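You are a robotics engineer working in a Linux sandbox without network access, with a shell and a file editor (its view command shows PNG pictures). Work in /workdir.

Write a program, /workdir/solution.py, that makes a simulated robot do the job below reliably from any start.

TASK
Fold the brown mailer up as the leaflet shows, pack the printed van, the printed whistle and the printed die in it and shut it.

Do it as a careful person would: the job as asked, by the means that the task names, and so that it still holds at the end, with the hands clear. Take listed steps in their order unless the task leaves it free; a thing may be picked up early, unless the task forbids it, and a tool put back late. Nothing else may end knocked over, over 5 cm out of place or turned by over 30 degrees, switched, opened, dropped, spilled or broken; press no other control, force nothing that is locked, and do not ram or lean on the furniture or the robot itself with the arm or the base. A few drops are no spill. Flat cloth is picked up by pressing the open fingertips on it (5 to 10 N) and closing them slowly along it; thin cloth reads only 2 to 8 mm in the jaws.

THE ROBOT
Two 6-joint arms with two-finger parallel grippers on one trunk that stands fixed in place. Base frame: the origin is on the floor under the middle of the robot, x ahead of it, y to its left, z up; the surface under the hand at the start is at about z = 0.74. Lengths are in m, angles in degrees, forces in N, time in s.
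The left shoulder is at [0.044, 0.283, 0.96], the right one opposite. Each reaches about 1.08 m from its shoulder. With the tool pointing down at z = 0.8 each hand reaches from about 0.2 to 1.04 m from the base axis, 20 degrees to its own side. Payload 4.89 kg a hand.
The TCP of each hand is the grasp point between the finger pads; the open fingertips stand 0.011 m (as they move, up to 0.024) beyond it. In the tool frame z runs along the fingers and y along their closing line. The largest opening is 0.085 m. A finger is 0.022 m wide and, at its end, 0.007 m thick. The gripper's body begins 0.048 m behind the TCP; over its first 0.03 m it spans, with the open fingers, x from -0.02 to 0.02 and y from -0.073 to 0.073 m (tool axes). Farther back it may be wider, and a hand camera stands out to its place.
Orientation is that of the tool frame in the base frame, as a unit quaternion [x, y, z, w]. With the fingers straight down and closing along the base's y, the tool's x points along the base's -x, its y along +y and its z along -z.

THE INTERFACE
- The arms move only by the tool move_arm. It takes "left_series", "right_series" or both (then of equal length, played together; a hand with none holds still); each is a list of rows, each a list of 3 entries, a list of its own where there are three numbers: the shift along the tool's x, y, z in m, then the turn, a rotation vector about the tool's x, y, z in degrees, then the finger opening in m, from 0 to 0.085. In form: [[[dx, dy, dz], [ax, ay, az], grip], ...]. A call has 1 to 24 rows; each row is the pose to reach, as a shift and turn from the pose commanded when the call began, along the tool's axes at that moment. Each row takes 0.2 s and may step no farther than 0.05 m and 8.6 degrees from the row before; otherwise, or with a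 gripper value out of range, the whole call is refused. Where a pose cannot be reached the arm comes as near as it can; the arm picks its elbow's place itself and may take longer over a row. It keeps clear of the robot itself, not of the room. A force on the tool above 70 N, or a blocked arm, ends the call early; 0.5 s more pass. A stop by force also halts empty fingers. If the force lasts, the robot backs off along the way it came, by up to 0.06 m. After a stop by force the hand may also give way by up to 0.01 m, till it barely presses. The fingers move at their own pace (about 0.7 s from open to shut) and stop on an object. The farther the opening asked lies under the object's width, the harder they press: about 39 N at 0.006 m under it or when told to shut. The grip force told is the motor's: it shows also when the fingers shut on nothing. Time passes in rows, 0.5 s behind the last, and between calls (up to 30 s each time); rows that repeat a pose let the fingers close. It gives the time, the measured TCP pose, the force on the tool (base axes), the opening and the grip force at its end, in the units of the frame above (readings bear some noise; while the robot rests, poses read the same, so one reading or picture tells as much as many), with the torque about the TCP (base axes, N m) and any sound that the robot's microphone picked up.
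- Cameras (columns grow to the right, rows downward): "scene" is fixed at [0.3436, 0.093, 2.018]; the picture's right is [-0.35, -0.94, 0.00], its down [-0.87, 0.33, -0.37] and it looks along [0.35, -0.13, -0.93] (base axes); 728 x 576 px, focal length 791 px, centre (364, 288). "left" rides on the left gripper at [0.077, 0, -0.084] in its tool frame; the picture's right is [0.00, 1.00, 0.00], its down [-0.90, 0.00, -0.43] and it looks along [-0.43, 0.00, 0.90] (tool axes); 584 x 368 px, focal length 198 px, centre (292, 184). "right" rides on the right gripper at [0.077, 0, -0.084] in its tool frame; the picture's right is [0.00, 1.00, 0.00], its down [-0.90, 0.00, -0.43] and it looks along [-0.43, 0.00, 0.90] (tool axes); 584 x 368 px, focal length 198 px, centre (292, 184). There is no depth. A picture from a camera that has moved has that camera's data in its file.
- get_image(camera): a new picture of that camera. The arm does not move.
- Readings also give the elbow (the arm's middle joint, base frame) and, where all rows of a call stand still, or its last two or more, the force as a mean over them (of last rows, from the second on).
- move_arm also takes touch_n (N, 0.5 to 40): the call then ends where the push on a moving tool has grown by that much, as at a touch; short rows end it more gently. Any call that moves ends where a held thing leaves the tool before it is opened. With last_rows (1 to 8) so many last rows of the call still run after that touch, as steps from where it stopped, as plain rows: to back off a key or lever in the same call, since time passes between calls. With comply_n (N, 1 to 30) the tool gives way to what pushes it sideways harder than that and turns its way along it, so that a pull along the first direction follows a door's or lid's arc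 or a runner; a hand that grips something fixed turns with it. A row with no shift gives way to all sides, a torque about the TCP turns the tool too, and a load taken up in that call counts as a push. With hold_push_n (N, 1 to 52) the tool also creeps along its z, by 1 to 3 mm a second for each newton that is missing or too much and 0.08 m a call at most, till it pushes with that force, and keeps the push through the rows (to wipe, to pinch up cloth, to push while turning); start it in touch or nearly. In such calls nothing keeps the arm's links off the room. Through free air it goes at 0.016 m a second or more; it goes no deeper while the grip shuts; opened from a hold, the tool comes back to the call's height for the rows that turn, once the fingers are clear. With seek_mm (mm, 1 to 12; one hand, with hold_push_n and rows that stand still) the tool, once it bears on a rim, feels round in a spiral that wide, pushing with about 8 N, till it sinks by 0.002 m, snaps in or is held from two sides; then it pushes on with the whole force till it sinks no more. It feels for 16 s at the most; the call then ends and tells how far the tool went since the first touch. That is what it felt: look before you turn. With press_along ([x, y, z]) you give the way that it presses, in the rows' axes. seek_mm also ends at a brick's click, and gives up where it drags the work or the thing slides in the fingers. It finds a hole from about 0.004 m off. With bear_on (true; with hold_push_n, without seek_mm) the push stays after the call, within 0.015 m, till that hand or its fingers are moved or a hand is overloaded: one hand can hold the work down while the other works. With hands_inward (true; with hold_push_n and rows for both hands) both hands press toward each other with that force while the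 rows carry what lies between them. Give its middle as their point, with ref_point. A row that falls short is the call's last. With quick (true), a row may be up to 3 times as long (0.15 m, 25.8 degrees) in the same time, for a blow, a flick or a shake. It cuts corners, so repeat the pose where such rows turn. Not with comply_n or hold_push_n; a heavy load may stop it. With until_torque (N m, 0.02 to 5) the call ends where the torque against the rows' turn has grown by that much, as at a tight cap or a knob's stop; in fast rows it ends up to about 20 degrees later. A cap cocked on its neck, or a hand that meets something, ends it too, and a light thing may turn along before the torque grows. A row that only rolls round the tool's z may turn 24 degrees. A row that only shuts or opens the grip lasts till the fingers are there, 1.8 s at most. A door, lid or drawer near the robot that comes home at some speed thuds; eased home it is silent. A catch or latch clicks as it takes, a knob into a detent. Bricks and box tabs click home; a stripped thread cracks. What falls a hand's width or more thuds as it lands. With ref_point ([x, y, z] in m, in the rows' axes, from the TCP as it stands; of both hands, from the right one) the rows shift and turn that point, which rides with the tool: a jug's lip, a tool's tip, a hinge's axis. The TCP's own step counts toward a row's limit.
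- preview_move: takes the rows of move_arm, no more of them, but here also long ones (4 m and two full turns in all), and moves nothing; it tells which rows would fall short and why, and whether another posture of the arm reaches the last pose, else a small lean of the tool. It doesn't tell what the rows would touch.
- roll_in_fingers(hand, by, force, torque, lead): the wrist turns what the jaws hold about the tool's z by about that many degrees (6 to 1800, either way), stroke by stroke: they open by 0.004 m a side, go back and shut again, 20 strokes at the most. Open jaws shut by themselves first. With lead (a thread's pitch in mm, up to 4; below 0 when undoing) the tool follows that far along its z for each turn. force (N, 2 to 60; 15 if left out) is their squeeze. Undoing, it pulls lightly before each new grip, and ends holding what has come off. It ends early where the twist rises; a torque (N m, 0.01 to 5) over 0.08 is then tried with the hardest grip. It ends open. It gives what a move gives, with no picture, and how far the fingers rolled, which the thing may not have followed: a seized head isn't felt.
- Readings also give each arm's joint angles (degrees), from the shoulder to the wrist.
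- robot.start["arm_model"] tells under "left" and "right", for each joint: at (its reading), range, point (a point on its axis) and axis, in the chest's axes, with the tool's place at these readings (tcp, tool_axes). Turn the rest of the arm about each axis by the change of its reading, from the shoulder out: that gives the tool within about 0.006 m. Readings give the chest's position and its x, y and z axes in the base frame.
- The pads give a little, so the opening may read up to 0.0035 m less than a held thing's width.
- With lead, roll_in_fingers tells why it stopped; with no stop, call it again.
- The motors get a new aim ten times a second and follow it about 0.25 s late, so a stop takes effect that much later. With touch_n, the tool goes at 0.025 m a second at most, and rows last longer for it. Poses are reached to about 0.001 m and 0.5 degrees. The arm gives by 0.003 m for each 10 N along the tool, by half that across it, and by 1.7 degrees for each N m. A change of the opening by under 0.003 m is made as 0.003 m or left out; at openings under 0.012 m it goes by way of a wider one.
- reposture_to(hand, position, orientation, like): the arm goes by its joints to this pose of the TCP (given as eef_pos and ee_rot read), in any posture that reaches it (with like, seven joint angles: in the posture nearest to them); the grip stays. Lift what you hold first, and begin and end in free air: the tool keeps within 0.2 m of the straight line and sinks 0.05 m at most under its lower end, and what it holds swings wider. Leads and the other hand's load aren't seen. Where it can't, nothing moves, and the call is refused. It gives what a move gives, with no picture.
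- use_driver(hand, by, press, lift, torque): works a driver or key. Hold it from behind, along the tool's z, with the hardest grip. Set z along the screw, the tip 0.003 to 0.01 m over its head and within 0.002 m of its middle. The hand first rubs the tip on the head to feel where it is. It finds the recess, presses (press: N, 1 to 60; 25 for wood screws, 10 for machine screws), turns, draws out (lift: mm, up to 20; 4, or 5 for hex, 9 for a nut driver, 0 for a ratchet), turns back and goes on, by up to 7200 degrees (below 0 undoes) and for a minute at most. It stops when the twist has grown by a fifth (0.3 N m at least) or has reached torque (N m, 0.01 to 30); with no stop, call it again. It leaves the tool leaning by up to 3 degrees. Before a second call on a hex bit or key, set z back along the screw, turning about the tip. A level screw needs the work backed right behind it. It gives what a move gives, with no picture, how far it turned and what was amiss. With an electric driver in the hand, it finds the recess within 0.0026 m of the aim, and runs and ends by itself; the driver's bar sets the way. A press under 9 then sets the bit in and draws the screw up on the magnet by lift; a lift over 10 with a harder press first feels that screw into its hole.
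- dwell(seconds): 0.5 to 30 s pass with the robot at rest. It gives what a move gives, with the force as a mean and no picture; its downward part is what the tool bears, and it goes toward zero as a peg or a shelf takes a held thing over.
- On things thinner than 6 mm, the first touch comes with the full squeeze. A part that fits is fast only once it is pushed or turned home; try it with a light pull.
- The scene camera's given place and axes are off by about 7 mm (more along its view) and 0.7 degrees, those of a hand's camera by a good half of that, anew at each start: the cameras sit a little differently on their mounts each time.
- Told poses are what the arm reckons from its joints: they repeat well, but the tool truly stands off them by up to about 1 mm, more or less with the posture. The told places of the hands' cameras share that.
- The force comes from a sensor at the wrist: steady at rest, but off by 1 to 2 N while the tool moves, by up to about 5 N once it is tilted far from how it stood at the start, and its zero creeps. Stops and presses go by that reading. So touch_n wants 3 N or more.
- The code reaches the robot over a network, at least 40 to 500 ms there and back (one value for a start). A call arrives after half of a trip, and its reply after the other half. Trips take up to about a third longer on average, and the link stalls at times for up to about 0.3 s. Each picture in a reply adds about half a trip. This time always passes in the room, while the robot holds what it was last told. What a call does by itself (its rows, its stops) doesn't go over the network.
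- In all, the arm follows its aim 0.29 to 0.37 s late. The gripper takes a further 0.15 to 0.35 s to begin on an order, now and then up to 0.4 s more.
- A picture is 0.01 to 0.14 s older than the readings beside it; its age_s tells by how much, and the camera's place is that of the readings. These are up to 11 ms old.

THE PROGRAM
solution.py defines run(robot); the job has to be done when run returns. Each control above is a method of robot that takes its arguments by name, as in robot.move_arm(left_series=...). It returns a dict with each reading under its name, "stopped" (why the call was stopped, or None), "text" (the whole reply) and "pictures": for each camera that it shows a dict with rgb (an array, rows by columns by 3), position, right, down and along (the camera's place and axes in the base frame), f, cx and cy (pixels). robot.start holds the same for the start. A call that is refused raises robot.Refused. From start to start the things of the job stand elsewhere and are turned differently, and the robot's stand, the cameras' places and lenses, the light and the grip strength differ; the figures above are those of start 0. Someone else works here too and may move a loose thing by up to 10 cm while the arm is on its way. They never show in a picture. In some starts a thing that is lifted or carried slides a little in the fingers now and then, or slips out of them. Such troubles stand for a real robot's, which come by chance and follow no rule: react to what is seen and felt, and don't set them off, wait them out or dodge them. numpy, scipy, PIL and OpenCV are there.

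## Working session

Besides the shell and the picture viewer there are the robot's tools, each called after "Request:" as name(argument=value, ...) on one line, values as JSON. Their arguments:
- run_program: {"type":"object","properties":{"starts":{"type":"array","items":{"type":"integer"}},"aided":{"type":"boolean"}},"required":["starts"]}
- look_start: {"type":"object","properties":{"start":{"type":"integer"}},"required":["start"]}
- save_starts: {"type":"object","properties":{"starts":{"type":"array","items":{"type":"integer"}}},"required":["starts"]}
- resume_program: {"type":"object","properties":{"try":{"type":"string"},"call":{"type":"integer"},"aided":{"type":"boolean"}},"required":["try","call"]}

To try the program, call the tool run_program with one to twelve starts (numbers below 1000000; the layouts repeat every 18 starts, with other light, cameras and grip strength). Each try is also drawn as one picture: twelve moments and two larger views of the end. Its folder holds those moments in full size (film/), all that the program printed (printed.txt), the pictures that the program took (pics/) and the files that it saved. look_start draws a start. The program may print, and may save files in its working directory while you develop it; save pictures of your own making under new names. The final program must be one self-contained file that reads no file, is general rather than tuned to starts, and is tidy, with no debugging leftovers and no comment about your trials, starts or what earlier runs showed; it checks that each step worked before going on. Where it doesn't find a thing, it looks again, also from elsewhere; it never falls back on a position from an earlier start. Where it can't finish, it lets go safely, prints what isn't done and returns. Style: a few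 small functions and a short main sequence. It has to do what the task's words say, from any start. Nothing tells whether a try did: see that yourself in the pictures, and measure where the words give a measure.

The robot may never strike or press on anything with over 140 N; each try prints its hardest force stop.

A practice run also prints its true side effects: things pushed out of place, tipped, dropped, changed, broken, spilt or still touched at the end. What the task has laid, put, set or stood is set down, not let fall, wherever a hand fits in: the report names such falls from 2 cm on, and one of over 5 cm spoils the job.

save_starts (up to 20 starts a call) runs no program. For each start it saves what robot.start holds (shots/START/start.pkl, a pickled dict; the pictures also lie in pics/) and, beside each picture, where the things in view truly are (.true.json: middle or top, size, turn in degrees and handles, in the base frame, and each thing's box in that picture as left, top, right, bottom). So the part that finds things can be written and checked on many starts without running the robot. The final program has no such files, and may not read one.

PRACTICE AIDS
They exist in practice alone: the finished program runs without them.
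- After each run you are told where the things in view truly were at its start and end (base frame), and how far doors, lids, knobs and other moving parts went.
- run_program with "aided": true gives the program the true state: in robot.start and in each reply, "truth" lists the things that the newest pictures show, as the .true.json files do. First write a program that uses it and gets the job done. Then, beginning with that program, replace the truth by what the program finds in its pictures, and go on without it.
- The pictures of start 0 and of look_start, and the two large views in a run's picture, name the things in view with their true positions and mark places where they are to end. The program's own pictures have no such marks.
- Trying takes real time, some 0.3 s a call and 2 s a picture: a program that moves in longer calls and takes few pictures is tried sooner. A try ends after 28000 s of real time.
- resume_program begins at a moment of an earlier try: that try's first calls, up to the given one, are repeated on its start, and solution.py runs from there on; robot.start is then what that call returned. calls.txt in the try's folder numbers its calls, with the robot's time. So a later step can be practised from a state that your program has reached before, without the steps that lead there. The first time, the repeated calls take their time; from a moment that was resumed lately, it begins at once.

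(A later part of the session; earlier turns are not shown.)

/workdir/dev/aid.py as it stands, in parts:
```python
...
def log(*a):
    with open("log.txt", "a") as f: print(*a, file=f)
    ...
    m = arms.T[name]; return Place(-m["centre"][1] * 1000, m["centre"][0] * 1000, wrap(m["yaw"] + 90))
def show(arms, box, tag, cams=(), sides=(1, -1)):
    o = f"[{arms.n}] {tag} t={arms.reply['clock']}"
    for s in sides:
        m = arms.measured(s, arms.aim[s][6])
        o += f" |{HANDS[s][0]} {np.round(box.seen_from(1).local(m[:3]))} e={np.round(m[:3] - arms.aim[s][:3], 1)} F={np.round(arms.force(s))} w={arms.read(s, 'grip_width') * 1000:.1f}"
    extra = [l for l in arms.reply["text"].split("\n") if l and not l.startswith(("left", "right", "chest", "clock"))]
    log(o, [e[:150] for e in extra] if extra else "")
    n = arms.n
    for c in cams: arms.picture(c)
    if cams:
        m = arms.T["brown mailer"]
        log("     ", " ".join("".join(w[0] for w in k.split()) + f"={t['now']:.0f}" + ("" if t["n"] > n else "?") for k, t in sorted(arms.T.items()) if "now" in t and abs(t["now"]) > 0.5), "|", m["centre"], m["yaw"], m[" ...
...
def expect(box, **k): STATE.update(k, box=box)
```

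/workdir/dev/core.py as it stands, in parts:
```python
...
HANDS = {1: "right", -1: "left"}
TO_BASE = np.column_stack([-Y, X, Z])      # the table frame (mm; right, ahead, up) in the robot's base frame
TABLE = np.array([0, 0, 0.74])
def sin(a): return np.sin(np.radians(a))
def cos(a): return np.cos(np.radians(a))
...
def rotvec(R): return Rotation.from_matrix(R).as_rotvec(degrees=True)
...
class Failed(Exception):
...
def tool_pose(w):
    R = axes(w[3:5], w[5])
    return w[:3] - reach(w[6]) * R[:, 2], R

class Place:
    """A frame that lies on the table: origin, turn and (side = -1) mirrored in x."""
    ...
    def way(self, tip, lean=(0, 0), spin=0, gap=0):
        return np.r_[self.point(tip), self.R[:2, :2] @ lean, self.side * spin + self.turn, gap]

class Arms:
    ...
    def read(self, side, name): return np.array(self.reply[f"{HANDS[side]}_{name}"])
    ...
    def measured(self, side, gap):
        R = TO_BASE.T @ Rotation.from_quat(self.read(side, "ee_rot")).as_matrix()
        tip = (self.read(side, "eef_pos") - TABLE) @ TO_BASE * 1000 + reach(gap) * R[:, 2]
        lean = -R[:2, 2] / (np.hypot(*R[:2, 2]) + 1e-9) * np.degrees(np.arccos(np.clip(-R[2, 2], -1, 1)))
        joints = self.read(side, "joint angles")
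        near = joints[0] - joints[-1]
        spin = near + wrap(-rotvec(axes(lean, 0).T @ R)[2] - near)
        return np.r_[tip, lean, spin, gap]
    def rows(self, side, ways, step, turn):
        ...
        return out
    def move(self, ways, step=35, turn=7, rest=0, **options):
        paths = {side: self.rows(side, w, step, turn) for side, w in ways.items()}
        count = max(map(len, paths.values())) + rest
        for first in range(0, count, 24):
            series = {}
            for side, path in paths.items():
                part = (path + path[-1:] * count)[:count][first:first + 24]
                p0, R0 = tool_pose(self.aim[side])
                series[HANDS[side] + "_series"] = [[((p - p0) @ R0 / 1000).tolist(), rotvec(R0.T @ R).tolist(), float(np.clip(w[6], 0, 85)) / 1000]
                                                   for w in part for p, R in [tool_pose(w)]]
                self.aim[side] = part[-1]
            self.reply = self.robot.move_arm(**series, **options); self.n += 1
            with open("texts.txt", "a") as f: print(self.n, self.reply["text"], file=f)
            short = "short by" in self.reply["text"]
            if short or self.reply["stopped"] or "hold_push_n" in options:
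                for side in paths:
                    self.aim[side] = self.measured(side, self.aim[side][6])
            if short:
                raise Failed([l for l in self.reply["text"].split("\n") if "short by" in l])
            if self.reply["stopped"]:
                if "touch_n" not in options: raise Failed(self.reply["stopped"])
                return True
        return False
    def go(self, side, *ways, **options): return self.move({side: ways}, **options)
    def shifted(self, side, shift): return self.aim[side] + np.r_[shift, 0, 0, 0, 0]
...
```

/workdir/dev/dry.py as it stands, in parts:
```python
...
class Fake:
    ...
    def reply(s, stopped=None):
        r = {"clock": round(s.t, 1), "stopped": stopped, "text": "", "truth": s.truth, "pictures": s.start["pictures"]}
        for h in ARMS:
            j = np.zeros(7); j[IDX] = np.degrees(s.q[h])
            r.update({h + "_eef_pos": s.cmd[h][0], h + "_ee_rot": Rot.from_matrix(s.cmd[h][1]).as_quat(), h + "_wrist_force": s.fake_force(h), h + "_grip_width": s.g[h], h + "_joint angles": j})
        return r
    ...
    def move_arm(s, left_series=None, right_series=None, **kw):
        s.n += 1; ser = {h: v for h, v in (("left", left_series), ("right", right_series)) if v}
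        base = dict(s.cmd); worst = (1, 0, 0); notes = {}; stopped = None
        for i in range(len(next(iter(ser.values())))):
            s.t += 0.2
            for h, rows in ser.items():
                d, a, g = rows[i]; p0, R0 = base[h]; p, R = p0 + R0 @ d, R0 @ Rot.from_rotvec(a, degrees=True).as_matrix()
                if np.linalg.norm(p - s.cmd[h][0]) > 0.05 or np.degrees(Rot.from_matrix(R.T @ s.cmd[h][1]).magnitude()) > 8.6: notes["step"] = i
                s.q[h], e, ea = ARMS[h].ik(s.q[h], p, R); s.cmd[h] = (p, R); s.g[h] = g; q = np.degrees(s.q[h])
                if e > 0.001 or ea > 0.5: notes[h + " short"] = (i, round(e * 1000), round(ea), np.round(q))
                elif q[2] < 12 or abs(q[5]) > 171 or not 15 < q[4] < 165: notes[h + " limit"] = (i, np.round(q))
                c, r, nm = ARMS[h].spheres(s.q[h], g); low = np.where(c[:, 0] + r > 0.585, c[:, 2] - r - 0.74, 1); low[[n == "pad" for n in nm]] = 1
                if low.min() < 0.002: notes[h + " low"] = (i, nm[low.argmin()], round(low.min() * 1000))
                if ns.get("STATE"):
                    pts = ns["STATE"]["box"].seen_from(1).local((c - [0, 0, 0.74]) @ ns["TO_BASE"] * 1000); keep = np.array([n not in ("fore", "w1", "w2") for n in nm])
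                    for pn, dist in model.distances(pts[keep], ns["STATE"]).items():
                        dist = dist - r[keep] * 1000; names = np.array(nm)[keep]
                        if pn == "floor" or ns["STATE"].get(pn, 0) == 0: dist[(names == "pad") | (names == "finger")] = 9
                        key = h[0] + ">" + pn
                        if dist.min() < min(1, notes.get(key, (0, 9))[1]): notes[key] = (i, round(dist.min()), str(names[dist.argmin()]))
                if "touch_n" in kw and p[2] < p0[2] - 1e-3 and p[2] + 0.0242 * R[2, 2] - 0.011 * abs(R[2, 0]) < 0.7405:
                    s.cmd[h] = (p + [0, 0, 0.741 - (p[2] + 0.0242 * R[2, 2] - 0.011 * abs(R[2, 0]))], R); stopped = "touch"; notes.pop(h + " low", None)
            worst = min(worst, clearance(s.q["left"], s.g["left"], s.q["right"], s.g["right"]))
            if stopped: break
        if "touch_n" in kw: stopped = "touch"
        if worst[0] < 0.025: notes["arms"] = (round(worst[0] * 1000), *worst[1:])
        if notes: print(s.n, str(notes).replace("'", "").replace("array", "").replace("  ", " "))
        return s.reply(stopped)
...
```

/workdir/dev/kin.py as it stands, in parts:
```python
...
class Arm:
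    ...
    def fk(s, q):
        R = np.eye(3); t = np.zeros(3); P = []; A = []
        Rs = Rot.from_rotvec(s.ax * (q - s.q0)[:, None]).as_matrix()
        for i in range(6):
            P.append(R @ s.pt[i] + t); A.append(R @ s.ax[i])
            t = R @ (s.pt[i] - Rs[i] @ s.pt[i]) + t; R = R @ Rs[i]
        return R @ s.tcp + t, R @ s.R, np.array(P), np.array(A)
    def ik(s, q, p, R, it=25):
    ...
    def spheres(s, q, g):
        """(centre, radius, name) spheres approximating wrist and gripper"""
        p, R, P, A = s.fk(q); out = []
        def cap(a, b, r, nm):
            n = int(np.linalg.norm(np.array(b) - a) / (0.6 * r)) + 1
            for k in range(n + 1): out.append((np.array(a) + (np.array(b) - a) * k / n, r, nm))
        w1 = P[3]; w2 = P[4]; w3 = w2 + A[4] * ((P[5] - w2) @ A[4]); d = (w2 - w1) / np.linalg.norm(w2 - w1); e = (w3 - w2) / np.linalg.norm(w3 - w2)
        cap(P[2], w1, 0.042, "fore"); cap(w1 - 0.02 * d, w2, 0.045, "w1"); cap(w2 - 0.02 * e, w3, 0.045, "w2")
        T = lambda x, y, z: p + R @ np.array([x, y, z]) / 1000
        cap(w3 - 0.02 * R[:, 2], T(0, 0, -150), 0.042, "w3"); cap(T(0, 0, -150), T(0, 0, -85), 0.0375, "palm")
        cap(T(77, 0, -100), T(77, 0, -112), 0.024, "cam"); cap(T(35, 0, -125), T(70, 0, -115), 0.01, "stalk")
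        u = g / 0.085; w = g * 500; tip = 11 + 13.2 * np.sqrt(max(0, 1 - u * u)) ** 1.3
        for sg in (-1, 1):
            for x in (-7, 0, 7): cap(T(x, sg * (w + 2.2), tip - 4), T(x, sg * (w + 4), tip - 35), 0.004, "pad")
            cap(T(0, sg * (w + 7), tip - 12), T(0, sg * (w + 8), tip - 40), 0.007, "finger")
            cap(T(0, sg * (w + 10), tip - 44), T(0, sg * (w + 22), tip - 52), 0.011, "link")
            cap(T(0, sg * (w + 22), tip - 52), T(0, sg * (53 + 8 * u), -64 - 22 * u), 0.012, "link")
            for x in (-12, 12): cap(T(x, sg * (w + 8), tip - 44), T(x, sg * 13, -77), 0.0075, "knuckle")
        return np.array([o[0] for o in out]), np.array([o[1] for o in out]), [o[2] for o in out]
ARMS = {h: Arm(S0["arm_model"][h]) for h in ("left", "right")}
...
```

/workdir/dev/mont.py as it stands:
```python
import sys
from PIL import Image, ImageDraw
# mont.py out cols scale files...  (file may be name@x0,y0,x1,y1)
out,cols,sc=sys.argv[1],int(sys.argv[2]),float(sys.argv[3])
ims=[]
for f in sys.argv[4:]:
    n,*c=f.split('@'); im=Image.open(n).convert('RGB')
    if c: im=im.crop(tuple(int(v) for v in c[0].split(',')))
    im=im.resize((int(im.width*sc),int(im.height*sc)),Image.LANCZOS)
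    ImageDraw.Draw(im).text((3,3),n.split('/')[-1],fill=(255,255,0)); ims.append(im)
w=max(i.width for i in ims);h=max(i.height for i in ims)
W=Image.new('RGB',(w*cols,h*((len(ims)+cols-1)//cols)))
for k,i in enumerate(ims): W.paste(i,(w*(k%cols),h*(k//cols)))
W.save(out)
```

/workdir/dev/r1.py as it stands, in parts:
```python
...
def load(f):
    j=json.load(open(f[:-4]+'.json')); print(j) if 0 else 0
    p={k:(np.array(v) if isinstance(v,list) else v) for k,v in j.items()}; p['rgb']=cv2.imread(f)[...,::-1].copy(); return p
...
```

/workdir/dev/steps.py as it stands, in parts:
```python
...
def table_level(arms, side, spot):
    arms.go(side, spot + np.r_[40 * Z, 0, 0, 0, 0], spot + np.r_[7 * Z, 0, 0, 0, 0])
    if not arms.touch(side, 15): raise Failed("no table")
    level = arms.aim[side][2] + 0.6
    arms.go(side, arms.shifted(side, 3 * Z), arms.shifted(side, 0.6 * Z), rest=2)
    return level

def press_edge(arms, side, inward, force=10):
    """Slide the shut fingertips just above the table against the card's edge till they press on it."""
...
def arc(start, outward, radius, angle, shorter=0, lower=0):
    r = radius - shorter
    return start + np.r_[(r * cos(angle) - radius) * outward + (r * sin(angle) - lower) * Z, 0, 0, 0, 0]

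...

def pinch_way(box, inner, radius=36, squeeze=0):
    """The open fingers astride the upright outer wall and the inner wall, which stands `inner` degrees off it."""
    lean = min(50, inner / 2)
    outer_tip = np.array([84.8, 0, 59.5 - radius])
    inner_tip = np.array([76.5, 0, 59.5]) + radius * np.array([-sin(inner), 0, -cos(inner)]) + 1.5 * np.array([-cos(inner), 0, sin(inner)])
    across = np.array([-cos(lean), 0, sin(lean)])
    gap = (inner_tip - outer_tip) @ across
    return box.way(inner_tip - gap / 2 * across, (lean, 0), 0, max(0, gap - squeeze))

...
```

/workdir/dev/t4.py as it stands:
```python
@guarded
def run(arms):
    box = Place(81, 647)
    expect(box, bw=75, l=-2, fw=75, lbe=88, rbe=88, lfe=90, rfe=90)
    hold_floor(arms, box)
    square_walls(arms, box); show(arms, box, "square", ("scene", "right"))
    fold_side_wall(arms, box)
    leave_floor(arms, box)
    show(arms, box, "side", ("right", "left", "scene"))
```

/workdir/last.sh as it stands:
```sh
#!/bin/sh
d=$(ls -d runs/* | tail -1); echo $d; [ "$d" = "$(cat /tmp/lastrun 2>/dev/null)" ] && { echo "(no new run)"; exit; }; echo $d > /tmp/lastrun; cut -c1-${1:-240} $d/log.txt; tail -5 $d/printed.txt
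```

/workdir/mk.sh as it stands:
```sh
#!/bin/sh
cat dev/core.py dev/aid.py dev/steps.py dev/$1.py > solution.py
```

View /workdir/v/a.png

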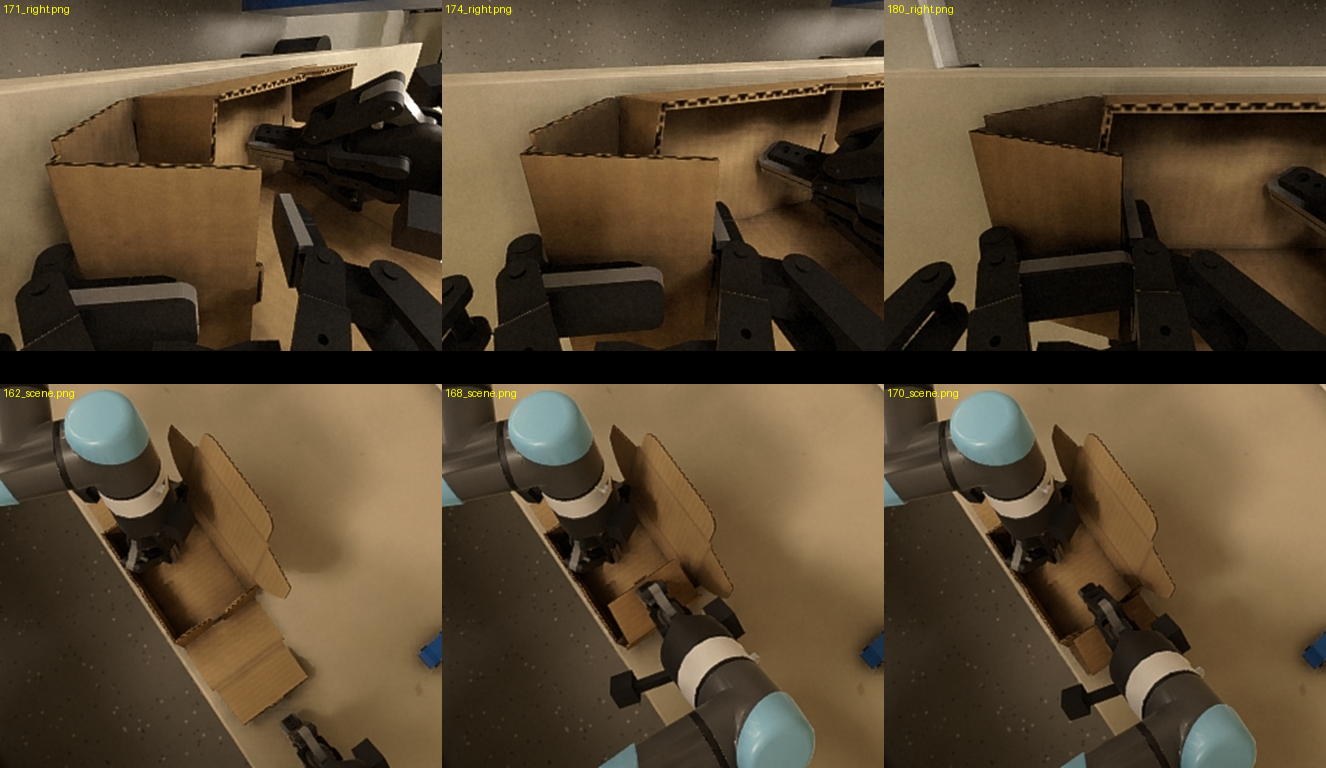

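View /workdir/runs/025_start11/film.png

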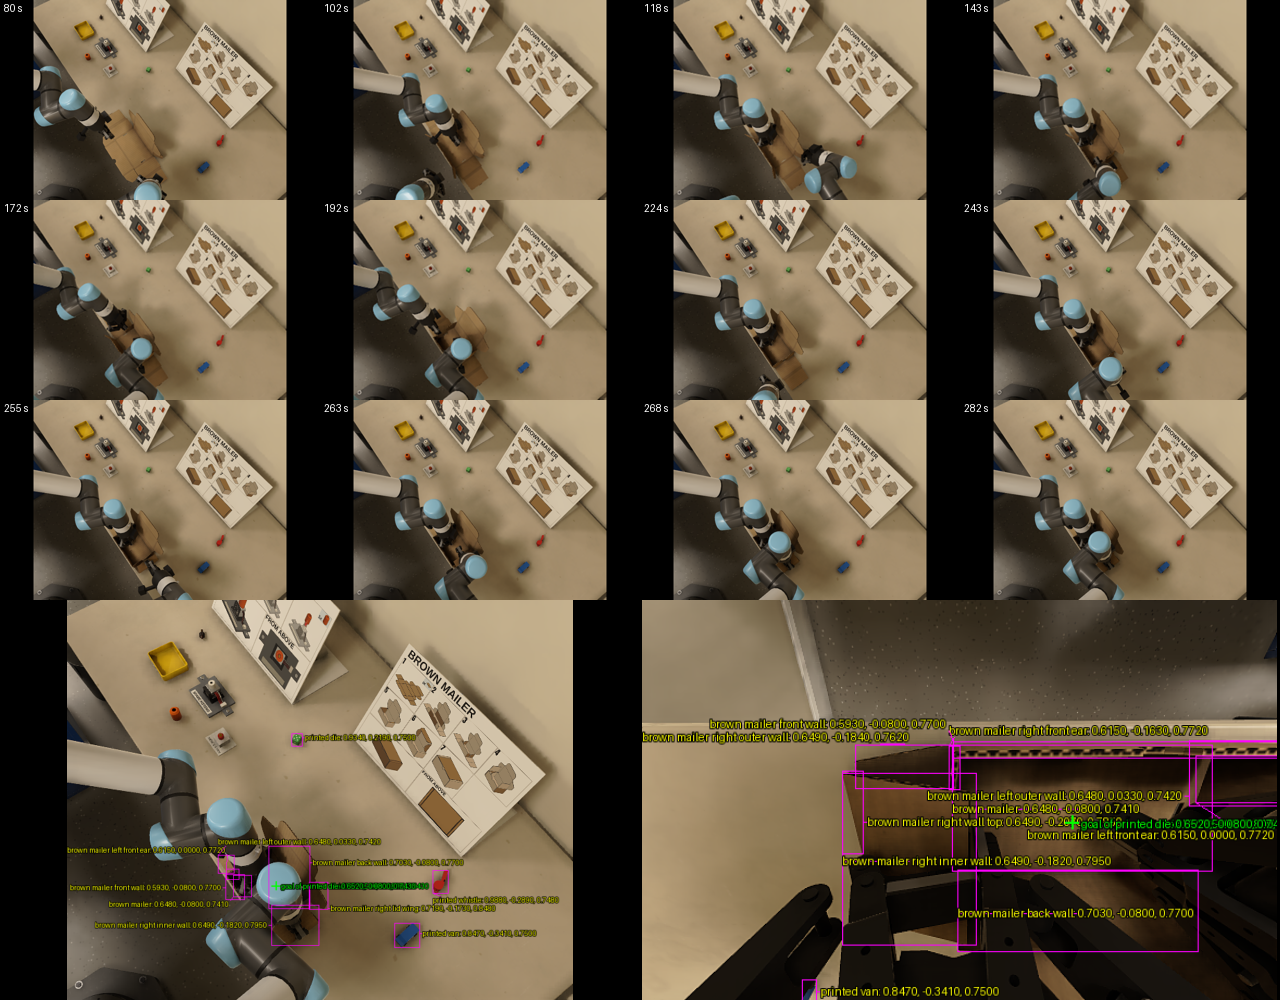

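```bash
cd /workdir && cat dev/r1.py | head -30; cat > /tmp/w.py <<'E'
import sys; sys.path.insert(0,'dev')
import numpy as np, cv2, pickle
from PIL import Image
tiles=[]
for s in range(18):
    p=pickle.load(open(f'shots/{s}/start.pkl','rb'))['pictures']['scene']
    xs=np.arange(1.35,0.45,-0.004); ys=np.arange(0.1,-0.95,-0.004)
    P=np.stack([*np.meshgrid(xs,ys,indexing='ij'),np.full((len(xs),len(ys)),0.74)],-1)-p['position']
    z=P@p['along']; u=p['cx']+p['f']*(P@p['right'])/z; v=p['cy']+p['f']*(P@p['down'])/z
    im=cv2.remap(p['rgb'],u.astype('f4'),v.astype('f4'),cv2.INTER_LINEAR)
    for y in (-0.6,-0.7,-0.8): im[::4,int((0.1-y)/0.004)]=(0,255,255)
    for x in (0.585,1.0): im[int((1.35-x)/0.004),::4]=(0,255,255)
    cv2.putText(im,str(s),(3,14),0,0.5,(255,255,0)); tiles.append(im)
Image.fromarray(np.vstack([np.hstack(tiles[i:i+6]) for i in (0,6,12)])).save('v/a.png')
E
python /tmp/w.py; grep -n "joint angles" runs/025_start11/texts.txt | grep right | sed -n '15,19p'
```

```text
import sys,glob,json; sys.path.insert(0,'dev')
from lib import *; from rect import proj
def load(f):
    j=json.load(open(f[:-4]+'.json')); print(j) if 0 else 0
    p={k:(np.array(v) if isinstance(v,list) else v) for k,v in j.items()}; p['rgb']=cv2.imread(f)[...,::-1].copy(); return p
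c=np.array([0.7633,0.0272,0.743]); M=rot(Z,-88.3)
def rect(p,x0,x1,y0,y1,res):
    xs=np.arange(x0,x1,res); ys=np.arange(y1,y0,-res); Xg,Yg=np.meshgrid(xs,ys)
    P=c+np.dstack([Xg,Yg,0*Xg])@M.T/1000
    uv=proj(p,P).astype(np.float32)-0.5
    im=cv2.remap(p['rgb'],uv[...,0],uv[...,1],cv2.INTER_CUBIC)
    return im
if __name__=='__main__':
    pics=[load(f) for f in sorted(glob.glob('runs/014_start11/pics/*_right.png'))]
    ims=[rect(p,-230,230,-130,280,1) for p in pics]
    cv2.imwrite('v/a.png',np.vstack([np.hstack(ims[i:i+3]) for i in (0,3,6)])[...,::-1])
325:right_joint angles: [2.4, 27.5, 0.0, 107.8, 135.3, 90.0, -87.5]
346:right_joint angles: [-21.1, 38.1, 0.0, 107.3, 123.8, 46.7, -34.2]
367:right_joint angles: [-21.4, 38.8, 0.0, 106.8, 122.0, 44.8, -31.6]
390:right_joint angles: [-16.3, 33.3, 0.0, 108.0, 122.7, 42.9, -24.4]
413:right_joint angles: [-10.3, 30.5, 0.0, 108.0, 126.3, 41.3, -15.7]
```

View /workdir/v/a.png

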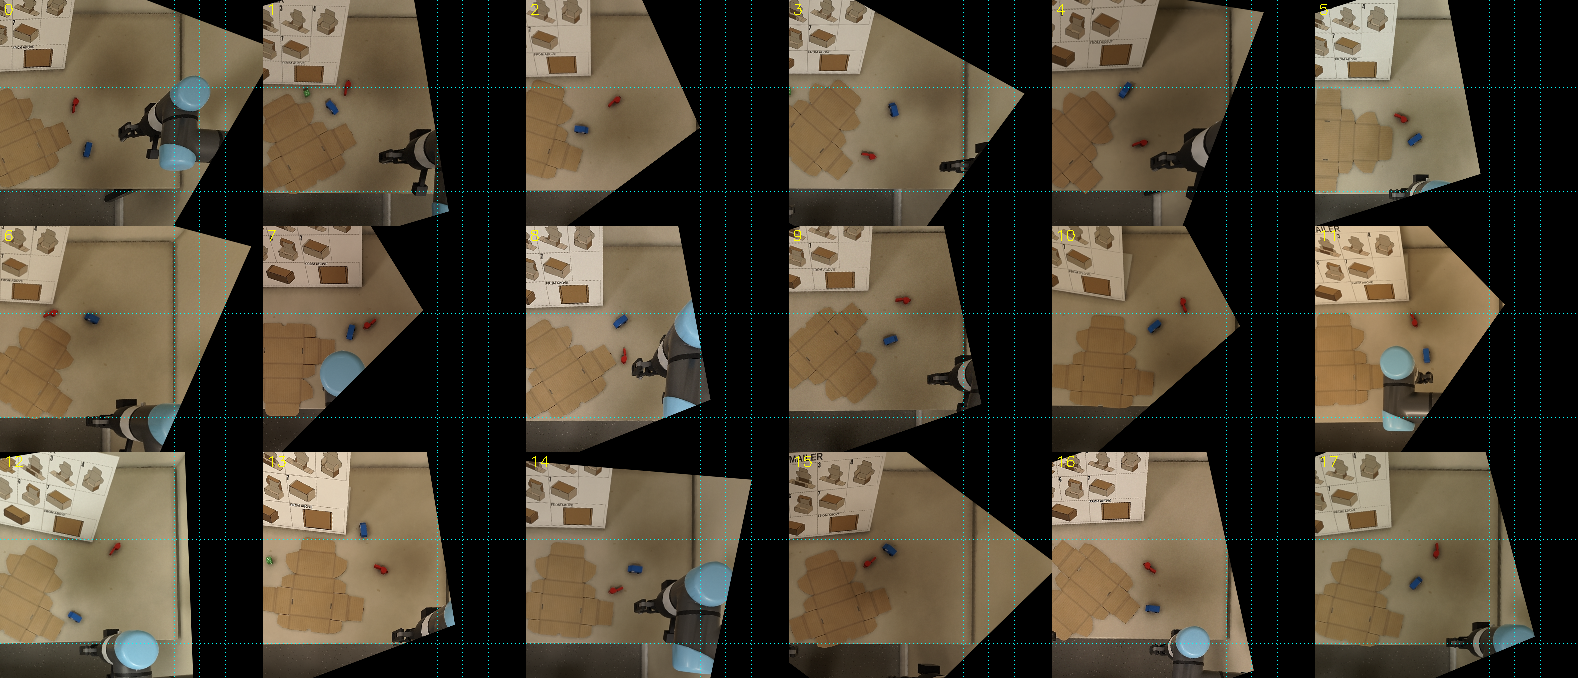

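```bash
cd /workdir && sed -n 1,27p dev/kin.py; cat > /tmp/k.py <<'E'
import sys; sys.path.insert(0,'dev')
from kin import *
exec(open('dev/core.py').read())
A=ARMS['right']
q=np.radians([-21.1, 38.1, 107.3, 123.8, 46.7, -34.2]); p,R,P,ax=A.fk(q); print(np.round(P,3))
c,r,n=A.spheres(q,0); i=(c[:,1]-r).argmin(); print(n[i],c[i],c[i,1]-r[i])
for x,lean in ((305,50),(305,40),(305,30),(285,40),(265,50),(245,50),(225,50),(165,50),(165,60),(200,60),(400,0),(450,0)):
    pp,RR=tool_pose(np.array([x,647,15,lean,0,0,0.])); qq,e,ea=A.ik(q,TABLE+TO_BASE@pp/1000,TO_BASE@RR); c,r,n=A.spheres(qq,0); i=(c[:,1]-r).argmin(); print(x,lean,n[i],round(c[i,1]-r[i],3), np.round(A.fk(qq)[2][2],3), np.round(np.degrees(qq)))
E
python /tmp/k.py
```

```text
"""Offline arm model: FK, IK, capsules, and a dry-run robot."""
import numpy as np, pickle
from scipy.spatial.transform import Rotation as Rot
S0 = pickle.load(open("/workdir/shots/11/start.pkl", "rb"))
IDX = [0, 1, 3, 4, 5, 6]
class Arm:
    def __init__(s, m):
        s.q0 = np.radians(np.array(m["at"])[IDX]); s.rng = np.radians(np.array(m["range"])[IDX])
        s.pt = np.array(m["point"])[IDX] + [0, 0, 0.96]; s.ax = np.array(m["axis"])[IDX]; s.ax /= np.linalg.norm(s.ax, axis=1)[:, None]
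        s.tcp = np.array(m["tcp"]) + [0, 0, 0.96]; s.R = Rot.from_matrix(np.array(m["tool_axes"]).T).as_matrix()
    def fk(s, q):
        R = np.eye(3); t = np.zeros(3); P = []; A = []
        Rs = Rot.from_rotvec(s.ax * (q - s.q0)[:, None]).as_matrix()
        for i in range(6):
            P.append(R @ s.pt[i] + t); A.append(R @ s.ax[i])
            t = R @ (s.pt[i] - Rs[i] @ s.pt[i]) + t; R = R @ Rs[i]
        return R @ s.tcp + t, R @ s.R, np.array(P), np.array(A)
    def ik(s, q, p, R, it=25):
        q = q.copy()
        for _ in range(it):
            pp, RR, P, A = s.fk(q)
            e = np.r_[p - pp, Rot.from_matrix(R @ RR.T).as_rotvec()]
            if np.abs(e).max() < 2e-5: break
            J = np.vstack([np.cross(A, pp - P).T, A.T])
            dq = J.T @ np.linalg.solve(J @ J.T + 1e-5 * np.eye(6), e)
            q = np.clip(q + dq * min(1, 0.3 / np.abs(dq).max()), s.rng[:, 0], s.rng[:, 1])
        return q, np.linalg.norm(e[:3]), np.degrees(np.linalg.norm(e[3:]))
[[ 0.06  -0.42   0.96 ]
 [ 0.11  -0.291  0.96 ]
 [ 0.307 -0.508  1.294]
 [ 0.515 -0.588  0.972]
 [ 0.561 -0.47   0.972]
 [ 0.647 -0.429  0.867]]
w1 [ 0.50765499 -0.60661923  0.97184573] -0.6516192292504497
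305 50 w1 -0.657 [ 0.31  -0.512  1.291] [-22.  39. 107. 122.  45. -32.]
305 40 w1 -0.63 [ 0.299 -0.493  1.304] [-19.  36. 108. 129.  52. -24.]
305 30 w1 -0.6 [ 0.29  -0.474  1.313] [-15.  34. 109. 134.  61. -17.]
285 40 w1 -0.614 [ 0.302 -0.485  1.303] [-17.  36. 109. 131.  52. -21.]
265 50 w1 -0.625 [ 0.317 -0.496  1.29 ] [-18.  39. 108. 127.  43. -27.]
245 50 w1 -0.609 [ 0.32  -0.487  1.289] [-16.  39. 109. 130.  43. -24.]
225 50 w1 -0.593 [ 0.324 -0.479  1.288] [-14.  39. 109. 132.  42. -21.]
165 50 w1 -0.545 [ 0.336 -0.453  1.282] [ -8.  41. 109. 140.  41. -13.]
165 60 w1 -0.567 [ 0.351 -0.468  1.266] [-11.  44. 108. 134.  32. -21.]
200 60 w1 -0.595 [ 0.343 -0.484  1.271] [-14.  43. 108. 128.  33. -27.]
400 0 w1 -0.57 [ 0.278 -0.456  1.323] [-11.  31. 109. 140.  90. -11.]
450 0 w1 -0.608 [ 0.275 -0.475  1.323] [-16.  31. 109. 140.  90. -16.]
```

```bash
cd /workdir && python - <<'E'
d=open('dev/dry.py').read()
d=d.replace('''                if low.min() < 0.002''','''                if (c[:, 1] - r).min() < -0.61: notes["wall"] = (i, round((c[:, 1] - r).min(), 3))
                if low.min() < 0.002''')
open('dev/dry.py','w').write(d)
k=open('dev/kin.py').read()
k=k.replace('''        u = g / 0.085;''','''        cap(T(-48, 0, -110), T(-48, 0, -130), 0.018, "block")
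        u = g / 0.085;''')
open('dev/kin.py','w').write(k)
s=open('dev/steps.py').read()
s=s[:s.index("def pinch_way")]+'''def astride(box, x, z, lean, gap):
    """The open fingers lean outward, and the tip of the outer one is at (x, z)."""
    return box.way((x - gap / 2 * cos(lean), 0, z + gap / 2 * sin(lean)), (lean, 0), 0, gap)

def raise_side_flap(arms, box):
    side, out = box.side, box.R @ X; k = "r" if side > 0 else "l"
    expect(box, bw=84, l=-2, fw=81, lbe=88, rbe=88, lfe=90, rfe=90, **{k + n: None for n in ("ow", "wt", "iw")})
    table_level(arms, side, box.way((220, -22, 0), spin=90))
    start = press_edge(arms, side, -out, 8)
    arms.go(side, *[arc(start, out, 60, a, a / 30) for a in (2, 5, *range(10, 51, 5))], rest=1); show(arms, box, "raised", ("scene",))
    arms.go(side, *[arc(start, out, 60, a, s) for a, s in ((40, 0), (30, -4), (20, -10))], box.way((220, -10, 12), (15, 0), 90)); show(arms, box, "let", ("scene",))
    def scoop(a):
        r = np.interp(a, [10, 35, 100], [119, 110, 104])
        return box.way((83.3 + r * cos(a) + 9, -10, max(6, r * sin(a) - 14)), (np.interp(a, [10, 60], [15, 25]), 0), 90)
    arms.go(side, *map(scoop, range(10, 41, 5)), rest=1); show(arms, box, "40", ("scene",))
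    arms.go(side, *map(scoop, range(45, 81, 5)), rest=1); show(arms, box, "80", ("scene",))
    arms.go(side, *map(scoop, range(85, 111, 5)), rest=1); show(arms, box, "110", ("scene",))
    arms.go(side, *map(scoop, range(100, 49, -10)), box.way((185, -10, 75), (25, 0), 90)); show(arms, box, "back", ("scene",))

def roll_side_wall(arms, box):
    side = box.side; k = "r" if side > 0 else "l"
    arms.go(side, box.way((185, 0, 70), (30, 0), 0), astride(box, 195, 25, 40, 70), astride(box, 160, 22, 50, 68), rest=2); show(arms, box, "start", ("scene", HANDS[side]))
    arms.go(side, astride(box, 85, 22, 50, 68), step=15, rest=2); show(arms, box, "astride", ("scene", HANDS[side]))
    arms.go(side, *[astride(box, 85, 22, *a) for a in ((45, 56), (35, 45), (25, 34))], rest=2); show(arms, box, "25", ("scene", HANDS[side]))
    arms.go(side, astride(box, 85, 20, 12, 22), rest=3); show(arms, box, "12", ("scene", HANDS[side]))
    arms.go(side, astride(box, 85, 20, 0, 14), rest=3); show(arms, box, "0", ("scene", HANDS[side]))
    arms.go(side, box.way((80, 0, 20)), rest=5); show(arms, box, "shut", ("scene", HANDS[side]))
    arms.go(side, box.way((80, 0, 20), gap=20), rest=4); show(arms, box, "open", ("scene", HANDS[side]))
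    expect(box, **{k + n: 90 for n in ("ow", "wt", "iw")})
'''
open('dev/steps.py','w').write(s)
open('dev/t4.py','w').write('''@guarded
def run(arms):
    box = Place(80.5, 647.5)
    raise_side_flap(arms, box)
    roll_side_wall(arms, box)
''')
a=open('dev/aid.py').read()
a=a.replace('''    extra = [l for l in arms.reply["text"].split("\\n") if l and not l.startswith(("left", "right", "chest", "clock"))]''','''    extra = [l for l in arms.reply["text"].split("\\n") if l and not l.startswith(("left", "right", "chest", "clock", "hardest press", "stops so far"))]''')
a=a.replace("def show(arms, box, tag, cams=(), sides=(1, -1)):","def show(arms, box, tag, cams=(), sides=None):\n    sides = sides or (box.side,)")
open('dev/aid.py','w').write(a)
E
./mk.sh t4 && python dev/dry.py;  sed -n '107,118p' runs/025_start11/calls.txt | cut -c1-150
```

```text
29 {r>rbe: (1, 0, pad)}
32 {r>rfe: (5, -3, pad), r>rbe: (0, -5, pad)}
35 {r>rbe: (0, 0, pad)}
[5] raised [7] let [9] 40 [11] 80 [13] 110 [15] back [17] start [20] astride [23] 25 [26] 12 [29] 0 [32] shut [35] open
107 203.9 s move_arm
108 207.7 s move_arm
109 209.1 s move_arm
110 210.8 s move_arm
111 216.4 s move_arm
112 217.9 s move_arm
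113 224.2 s move_arm
114 224.2 s get_image
115 224.4 s get_image
116 229.5 s move_arm
117 230.8 s move_arm
118 232.3 s move_arm
```

Request:
resume_program(try="025_start11", call=113, aided=true)

```text
start 11: the program ran to its end; ended at 261 s after 28 calls; force stops 0; side effects: mailer is still touched; mailer right side is still touched; mailer right inner is still touched; picture: runs/026_start11/film.png
truly, at the start (base frame, m): brown mailer middle [0.763, 0.027, 0.741], turned -89.0 degrees; printed van middle [0.847, -0.341, 0.75], turned -175.0 degrees; brown mailer inside top [0.767, 0.027, 0.743], turned -89.0 degrees; printed whistle middle [0.988, -0.289, 0.748], turned -148.0 degrees; printed die middle [0.934, 0.219, 0.75], turned 23.0 degrees; brown mailer left front ear middle [0.682, 0.128, 0.741], turned to -0.0 degrees (shut 90.0, open 0.0); brown mailer left inner wall middle [0.759, 0.204, 0.741], turned to -0.0 degrees (shut 90.0, open 0.0); brown mailer left wall top middle [0.76, 0.172, 0.741], turned to -0.0 degrees (shut 90.0, open 0.0); nozzle middle [0.775, 0.335, 0.761], turned -90.0 degrees; brown mailer left outer wall middle [0.761, 0.14, 0.741], turned to -0.0 degrees (shut 90.0, open 0.0); nozzle holder middle [0.771, 0.335, 0.749], turned -90.0 degrees; brown mailer right inner wall middle [0.768, -0.149, 0.741], turned to -0.0 degrees (shut 90.0, open 0.0); brown mailer front wall middle [0.683, 0.025, 0.741], turned to 0.0 degrees (shut 90.0, open 0.0); brown mailer right wall top middle [0.767, -0.118, 0.741], turned to -0.0 degrees (shut 90.0, open 0.0); brown mailer left back ear middle [0.84, 0.132, 0.741], turned to 0.0 degrees (shut 90.0, open 0.0); silicone sock middle [0.715, 0.47, 0.757],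 turned 0.0 degrees
truly, at the end (base frame, m): brown mailer middle [0.648, -0.08, 0.741], turned -90.0 degrees; printed van middle [0.847, -0.341, 0.75], turned -175.0 degrees; brown mailer inside top [0.652, -0.08, 0.743], turned -90.0 degrees; printed whistle middle [0.988, -0.289, 0.748], turned -148.0 degrees; printed die middle [0.934, 0.219, 0.75], turned 23.0 degrees; brown mailer right wall top middle [0.648, -0.16, 0.8], turned to 82.1 degrees (shut 90.0, open 0.0); brown mailer right outer wall middle [0.648, -0.164, 0.771], turned to 89.8 degrees (shut 90.0, open 0.0); brown mailer right inner wall middle [0.648, -0.138, 0.78], turned to 55.0 degrees (shut 90.0, open 0.0); brown mailer right front ear middle [0.615, -0.159, 0.772], turned to 93.8 degrees (shut 90.0, open 0.0); brown mailer front wall middle [0.592, -0.081, 0.77], turned to 81.7 degrees (shut 90.0, open 0.0); brown mailer left front ear middle [0.615, -0.001, 0.772], turned to 91.0 degrees (shut 90.0, open 0.0); brown mailer back wall middle [0.703, -0.08, 0.77], turned to 82.9 degrees (shut 90.0, open 0.0); brown mailer left back ear middle [0.68, 0.001, 0.772], turned to 85.2 degrees (shut 90.0, open 0.0); brown mailer left outer wall middle [0.648, 0.032, 0.742], turned to 0.0 degrees (shut 90.0, open 0.0); brown mailer right lid wing middle [0.72, -0.173, 0.848], turned to 0.0 degrees (shut 90.0, open 0.0); brown mailer lid middle [0.719, -0.08, 0.847], turned to -7.3 degrees (shut 90.0, open 0.0)
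truly, parts that move: brown mailer left front ear turns from 90 (shut) to 0 (open) degrees: -0 at the start, -0 to 91.1 on the way, 91 at the end; brown mailer left inner wall turns from 90 (shut) to 0 (open) degrees: -0 at the start, -0 to -0 on the way, -0 at the end; brown mailer left wall top turns from 90 (shut) to 0 (open) degrees: -0 at the start, -0 to -0 on the way, 0 at the end; brown mailer left outer wall turns from 90 (shut) to 0 (open) degrees: -0 at the start, -0 to -0 on the way, 0 at the end; brown mailer right inner wall turns from 90 (shut) to 0 (open) degrees: -0 at the start, -0 to 55.5 on the way, 55 at the end; brown mailer front wall turns from 90 (shut) to 0 (open) degrees: 0 at the start, 0 to 81.9 on the way, 81.7 at the end; brown mailer right wall top turns from 90 (shut) to 0 (open) degrees: -0 at the start, -0 to 82.1 on the way, 82.1 at the end; brown mailer left back ear turns from 90 (shut) to 0 (open) degrees: 0 at the start, 0 to 85.3 on the way, 85.2 at the end
```

```bash
cd /workdir && ./last.sh 330 | sed 's/lbe=[-0-9?]* //; s/lfe=[-0-9?]* //; s/tf=[-0-9?]* //'
```

```text
runs/026_start11
   missing 8.0 [0. 0. 0.] [300.6 625.    0.3]
   missing 8.3 [-0.3 -0.4  0.1] [297.9 624.1   0.7]
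   missing 5.5 [ 2.5 -0.8 -0.1] [295.4 624.5   0.4]
   missing 1.4 [ 6.6 -1.3  0.2] [295.4 624.5   0.6]
[7] raised t=239.2 |r [191. -22.  48.] e=[0.9 0.3 2.4] F=[ 5. -2.  5.] w=0.0 
      bw=84 fw=82 l=-7 rbe=87 rfe=91 riw=42 rwt=12 | [0.648, -0.08, 0.741] -90.0 0 
[9] let t=241.3 |r [220. -10.  12.] e=[-0.5  0.3 -0. ] F=[-0. -0.  1.] w=0.0 
      bw=84 fw=82 l=-7 rbe=87 rfe=91 riw=18 row=1 | [0.648, -0.08, 0.741] -90.0 0 
[11] 40 t=243.7 |r [176. -10.  56.] e=[-0.7 -0.4 -0.3] F=[ 2. -0.  1.] w=0.0 
      bw=84 fw=82 l=-7 rbe=87 rfe=91 riw=38 row=16 rwt=11 | [0.648, -0.08, 0.741] -90.0 0 
[13] 80 t=246.4 |r [110. -10.  90.] e=[-0.3 -0.2 -0.2] F=[1. 0. 3.] w=0.0 
      bw=84 fw=82 l=-7? rbe=87 rfe=91 riw=42 row=58 rwt=13 | [0.648, -0.08, 0.741] -90.0 0 
[15] 110 t=248.6 |r [ 57. -10.  83.] e=[ 0.3 -0.3 -0.7] F=[2. 0. 2.] w=0.0 
      bw=84 fw=82 l=-7? rbe=94 rfe=93 riw=43 row=91 rwt=15 | [0.648, -0.08, 0.741] -90.0 0 
[17] back t=250.8 |r [184. -10.  74.] e=[-0.5 -0.5 -0.9] F=[ 0. -0.  1.] w=0.0 
      bw=84 fw=82 l=-7 rbe=87 rfe=91 riw=22 row=44 rwt=1 | [0.648, -0.08, 0.741] -90.0 0 
[19] start t=256.1 |r [138.   0.  48.] e=[-0.   0.  -0.4] F=[ 1. -0.  2.] w=68.8 
      bw=84 fw=82 l=-7? rbe=87 rfe=91 riw=22 row=65 rwt=2 | [0.648, -0.08, 0.741] -90.0 0 
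[22] astride t=258.6 |r [63. -0. 49.] e=[ 0.1 -0.1  0.6] F=[3. 1. 4.] w=70.7 
      bw=83 fw=82 l=-7? rbe=114 rfe=108 riw=40 row=93 rwt=34 | [0.648, -0.08, 0.741] -90.0 0 
FAILED 25 stopped in row 7 (right hand): the held thing left the tool; the commanded pose is now the measured one [24.8, 46.9, 0.0, 84.1, 137.0, 77.6, -34.8] [2.4, 34.8, 0.0, 105.2, 140.9, 65.0, 2.5]
[25] end t=260.6 |r [69. -1. 29.] e=[0. 0. 0.] F=[-1. -1.  4.] w=34.6 ['stopped in row 7 (right hand): the held thing left the tool; the commanded pose is now the measured one']
      bw=83 fw=82 l=-7 rbe=91 rfe=94 riw=55 row=90 rwt=82 | [0.648, -0.08, 0.741] -90.0 0 
```

```bash
cd /workdir && python - <<'E'
s=open('dev/core.py').read()
a=s.index("    def move(self"); b=s.index("    def go(self")
s=s[:a]+'''    def move(self, ways, step=35, turn=7, rest=0, carrying=False, **options):
        paths = {side: self.rows(side, w, step, turn) for side, w in ways.items()}
        count, done = max(map(len, paths.values())) + rest, 0
        while done < count:
            series = {}
            for side, path in paths.items():
                part = (path + path[-1:] * count)[:count][done:done + 24]
                p0, R0 = tool_pose(self.aim[side])
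                series[HANDS[side] + "_series"] = [[((p - p0) @ R0 / 1000).tolist(), rotvec(R0.T @ R).tolist(), float(np.clip(w[6], 0, 85)) / 1000]
                                                   for w in part for p, R in [tool_pose(w)]]
                self.aim[side] = part[-1]
            self.reply = self.robot.move_arm(**series, **options); self.n += 1
            with open("texts.txt", "a") as f: print(self.n, self.reply["text"], file=f)
            stopped, short = self.reply["stopped"], "short by" in self.reply["text"]
            if short or stopped or "hold_push_n" in options:
                for side in paths:
                    self.aim[side] = self.measured(side, self.aim[side][6])
            if short:
                raise Failed([l for l in self.reply["text"].split("\\n") if "short by" in l])
            if stopped and "left the tool" in stopped:
                if carrying: return True
                done += int(re.search(r"row (\\d+)", stopped).group(1))
                log("   resumed after", stopped[:60])
                return self.move({side: path[max(0, min(done, len(path)) - 2):] for side, path in paths.items()}, step, turn, rest, **options)
            if stopped:
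                if "touch_n" not in options: raise Failed(stopped)
                return True
            done += 24
        return False
'''+s[b:]
s=s.replace("import numpy as np, cv2, pickle","import re, numpy as np, cv2, pickle")
open('dev/core.py','w').write(s)
E
./mk.sh t4 && python dev/dry.py
```

```text
29 {r>rbe: (1, 0, pad)}
32 {r>rfe: (5, -3, pad), r>rbe: (0, -5, pad)}
35 {r>rbe: (0, 0, pad)}
[5] raised [7] let [9] 40 [11] 80 [13] 110 [15] back [17] start [20] astride [23] 25 [26] 12 [29] 0 [32] shut [35] open
```

Request:
resume_program(try="025_start11", call=113, aided=true)

```text
start 11: the program ran to its end; ended at 272 s after 40 calls; force stops 0; side effects: mailer is still touched; picture: runs/027_start11/film.png
truly, at the start (base frame, m): brown mailer middle [0.763, 0.027, 0.741], turned -89.0 degrees; printed van middle [0.847, -0.341, 0.75], turned -175.0 degrees; brown mailer inside top [0.767, 0.027, 0.743], turned -89.0 degrees; printed whistle middle [0.988, -0.289, 0.748], turned -148.0 degrees; printed die middle [0.934, 0.219, 0.75], turned 23.0 degrees; brown mailer left front ear middle [0.682, 0.128, 0.741], turned to -0.0 degrees (shut 90.0, open 0.0); brown mailer left inner wall middle [0.759, 0.204, 0.741], turned to -0.0 degrees (shut 90.0, open 0.0); brown mailer left wall top middle [0.76, 0.172, 0.741], turned to -0.0 degrees (shut 90.0, open 0.0); nozzle middle [0.775, 0.335, 0.761], turned -90.0 degrees; brown mailer left outer wall middle [0.761, 0.14, 0.741], turned to -0.0 degrees (shut 90.0, open 0.0); nozzle holder middle [0.771, 0.335, 0.749], turned -90.0 degrees; brown mailer right inner wall middle [0.768, -0.149, 0.741], turned to -0.0 degrees (shut 90.0, open 0.0); brown mailer front wall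 middle [0.683, 0.025, 0.741], turned to 0.0 degrees (shut 90.0, open 0.0); brown mailer right wall top middle [0.767, -0.118, 0.741], turned to -0.0 degrees (shut 90.0, open 0.0); brown mailer left back ear middle [0.84, 0.132, 0.741], turned to 0.0 degrees (shut 90.0, open 0.0); silicone sock middle [0.715, 0.47, 0.757], turned 0.0 degrees
truly, at the end (base frame, m): brown mailer middle [0.648, -0.081, 0.741], turned -90.0 degrees; printed van middle [0.847, -0.341, 0.75], turned -175.0 degrees; brown mailer inside top [0.652, -0.081, 0.743], turned -90.0 degrees; printed whistle middle [0.988, -0.289, 0.748], turned -148.0 degrees; printed die middle [0.934, 0.219, 0.75], turned 23.0 degrees; brown mailer right inner wall middle [0.649, -0.157, 0.774], turned to 108.8 degrees (shut 90.0, open 0.0); brown mailer right outer wall middle [0.649, -0.164, 0.771], turned to 89.8 degrees (shut 90.0, open 0.0); brown mailer right wall top middle [0.649, -0.161, 0.801], turned to 70.1 degrees (shut 90.0, open 0.0); brown mailer right front ear middle [0.616, -0.161, 0.772], turned to 89.5 degrees (shut 90.0, open 0.0); brown mailer right back ear middle [0.681, -0.161, 0.772], turned to 89.5 degrees (shut 90.0, open 0.0); brown mailer front wall middle [0.593, -0.081, 0.77], turned to 81.9 degrees (shut 90.0, open 0.0); brown mailer left front ear middle [0.615, -0.001, 0.772], turned to 91.0 degrees (shut 90.0, open 0.0); brown mailer back wall middle [0.703, -0.08, 0.77], turned to 82.8 degrees (shut 90.0, open 0.0); brown mailer left back ear middle [0.681, 0.001, 0.772], turned to 85.2 degrees (shut 90.0, open 0.0); brown mailer left outer wall middle [0.648, 0.032, 0.742], turned to 0.0 degrees (shut 90.0, open 0.0); brown mailer right lid wing middle [0.72, -0.173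, 0.848], turned to 0.0 degrees (shut 90.0, open 0.0)
truly, parts that move: brown mailer left front ear turns from 90 (shut) to 0 (open) degrees: -0 at the start, -0 to 91 on the way, 91 at the end; brown mailer left inner wall turns from 90 (shut) to 0 (open) degrees: -0 at the start, -0 to -0 on the way, -0 at the end; brown mailer left wall top turns from 90 (shut) to 0 (open) degrees: -0 at the start, -0 to -0 on the way, 0 at the end; brown mailer left outer wall turns from 90 (shut) to 0 (open) degrees: -0 at the start, -0 to -0 on the way, 0 at the end; brown mailer right inner wall turns from 90 (shut) to 0 (open) degrees: -0 at the start, -0 to 110.1 on the way, 108.8 at the end; brown mailer front wall turns from 90 (shut) to 0 (open) degrees: 0 at the start, 0 to 82 on the way, 81.9 at the end; brown mailer right wall top turns from 90 (shut) to 0 (open) degrees: -0 at the start, -0 to 83.4 on the way, 70.1 at the end; brown mailer left back ear turns from 90 (shut) to 0 (open) degrees: 0 at the start, 0 to 85.3 on the way, 85.2 at the end
```

```bash
cd /workdir && ./last.sh 330 | sed 's/lbe=[-0-9?]* //; s/lfe=[-0-9?]* //; s/tf=[-0-9?]* //' | tail -n +17
```

```text
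      bw=84 fw=82 l=-7 rbe=87 rfe=91 riw=21 row=44 rwt=1 | [0.648, -0.08, 0.741] -90.0 0 
[19] start t=256.1 |r [139.  -0.  47.] e=[ 0.4 -0.  -0.6] F=[ 1. -0.  2.] w=68.8 
      bw=84 fw=82 l=-7? rbe=87 rfe=91 riw=22 row=64 rwt=2 | [0.648, -0.08, 0.741] -90.0 0 
[22] astride t=258.6 |r [63. -1. 48.] e=[ 0.3 -0.6  0.1] F=[2. 0. 4.] w=70.4 
      bw=83 fw=82 l=-7? rbe=112 rfe=107 riw=40 row=92 rwt=36 | [0.648, -0.08, 0.741] -90.0 0 
   resumed after stopped in row 7 (right hand): the held thing left the tool;
[26] 25 t=263.3 |r [69.  0. 30.] e=[-0.5  0.3  0.6] F=[-2.  0.  2.] w=33.9 
      bw=83 fw=82 l=-7? rbe=89 rfe=89 riw=63 row=87 rwt=75 | [0.648, -0.08, 0.741] -90.0 0 
[29] 12 t=265.2 |r [74.  0. 23.] e=[0.2 0.3 0.5] F=[-1. -1.  2.] w=22.4 
      bw=83 fw=82 l=-7? rbe=89 rfe=89 riw=79 row=89 rwt=83 | [0.648, -0.08, 0.741] -90.0 0 
[32] 0 t=267.2 |r [76.  0. 23.] e=[-2.1  0.4  3.3] F=[-7. -0.  8.] w=17.6 
      bw=83 fw=82 l=-7? rbe=89 rfe=89 riw=85 row=89 rwt=82 | [0.648, -0.08, 0.741] -90.0 0 
[35] shut t=269.3 |r [80.  1. 24.] e=[-0.4  0.6  4.2] F=[-3. -2. 10.] w=9.3 
      bw=83 fw=82 l=-7? rbe=90 rfe=90 riw=110 row=90 rwt=70 | [0.648, -0.081, 0.741] -90.0 0 
[38] open t=272.3 |r [80. -0. 20.] e=[ 0.4 -0.2  0.2] F=[-1.  0.  1.] w=19.5 
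      bw=83 fw=82 l=-7? rbe=90 rfe=90 riw=109 row=90 rwt=70 | [0.648, -0.081, 0.741] -90.0 0 
```

```bash
cd /workdir && tail -70 runs/027_start11/texts.txt | grep -v -E "^(left|right|chest)" | cut -c1-200; cd runs/027_start11/pics; python ../../../dev/mont.py ../../../v/a.png 3 1.6 $(ls *_right.png | tail -3 | sed 's/$/@150,60,450,300/')
```

```text
32 clock: 267.2
35 clock: 269.3
38 clock: 272.3
```

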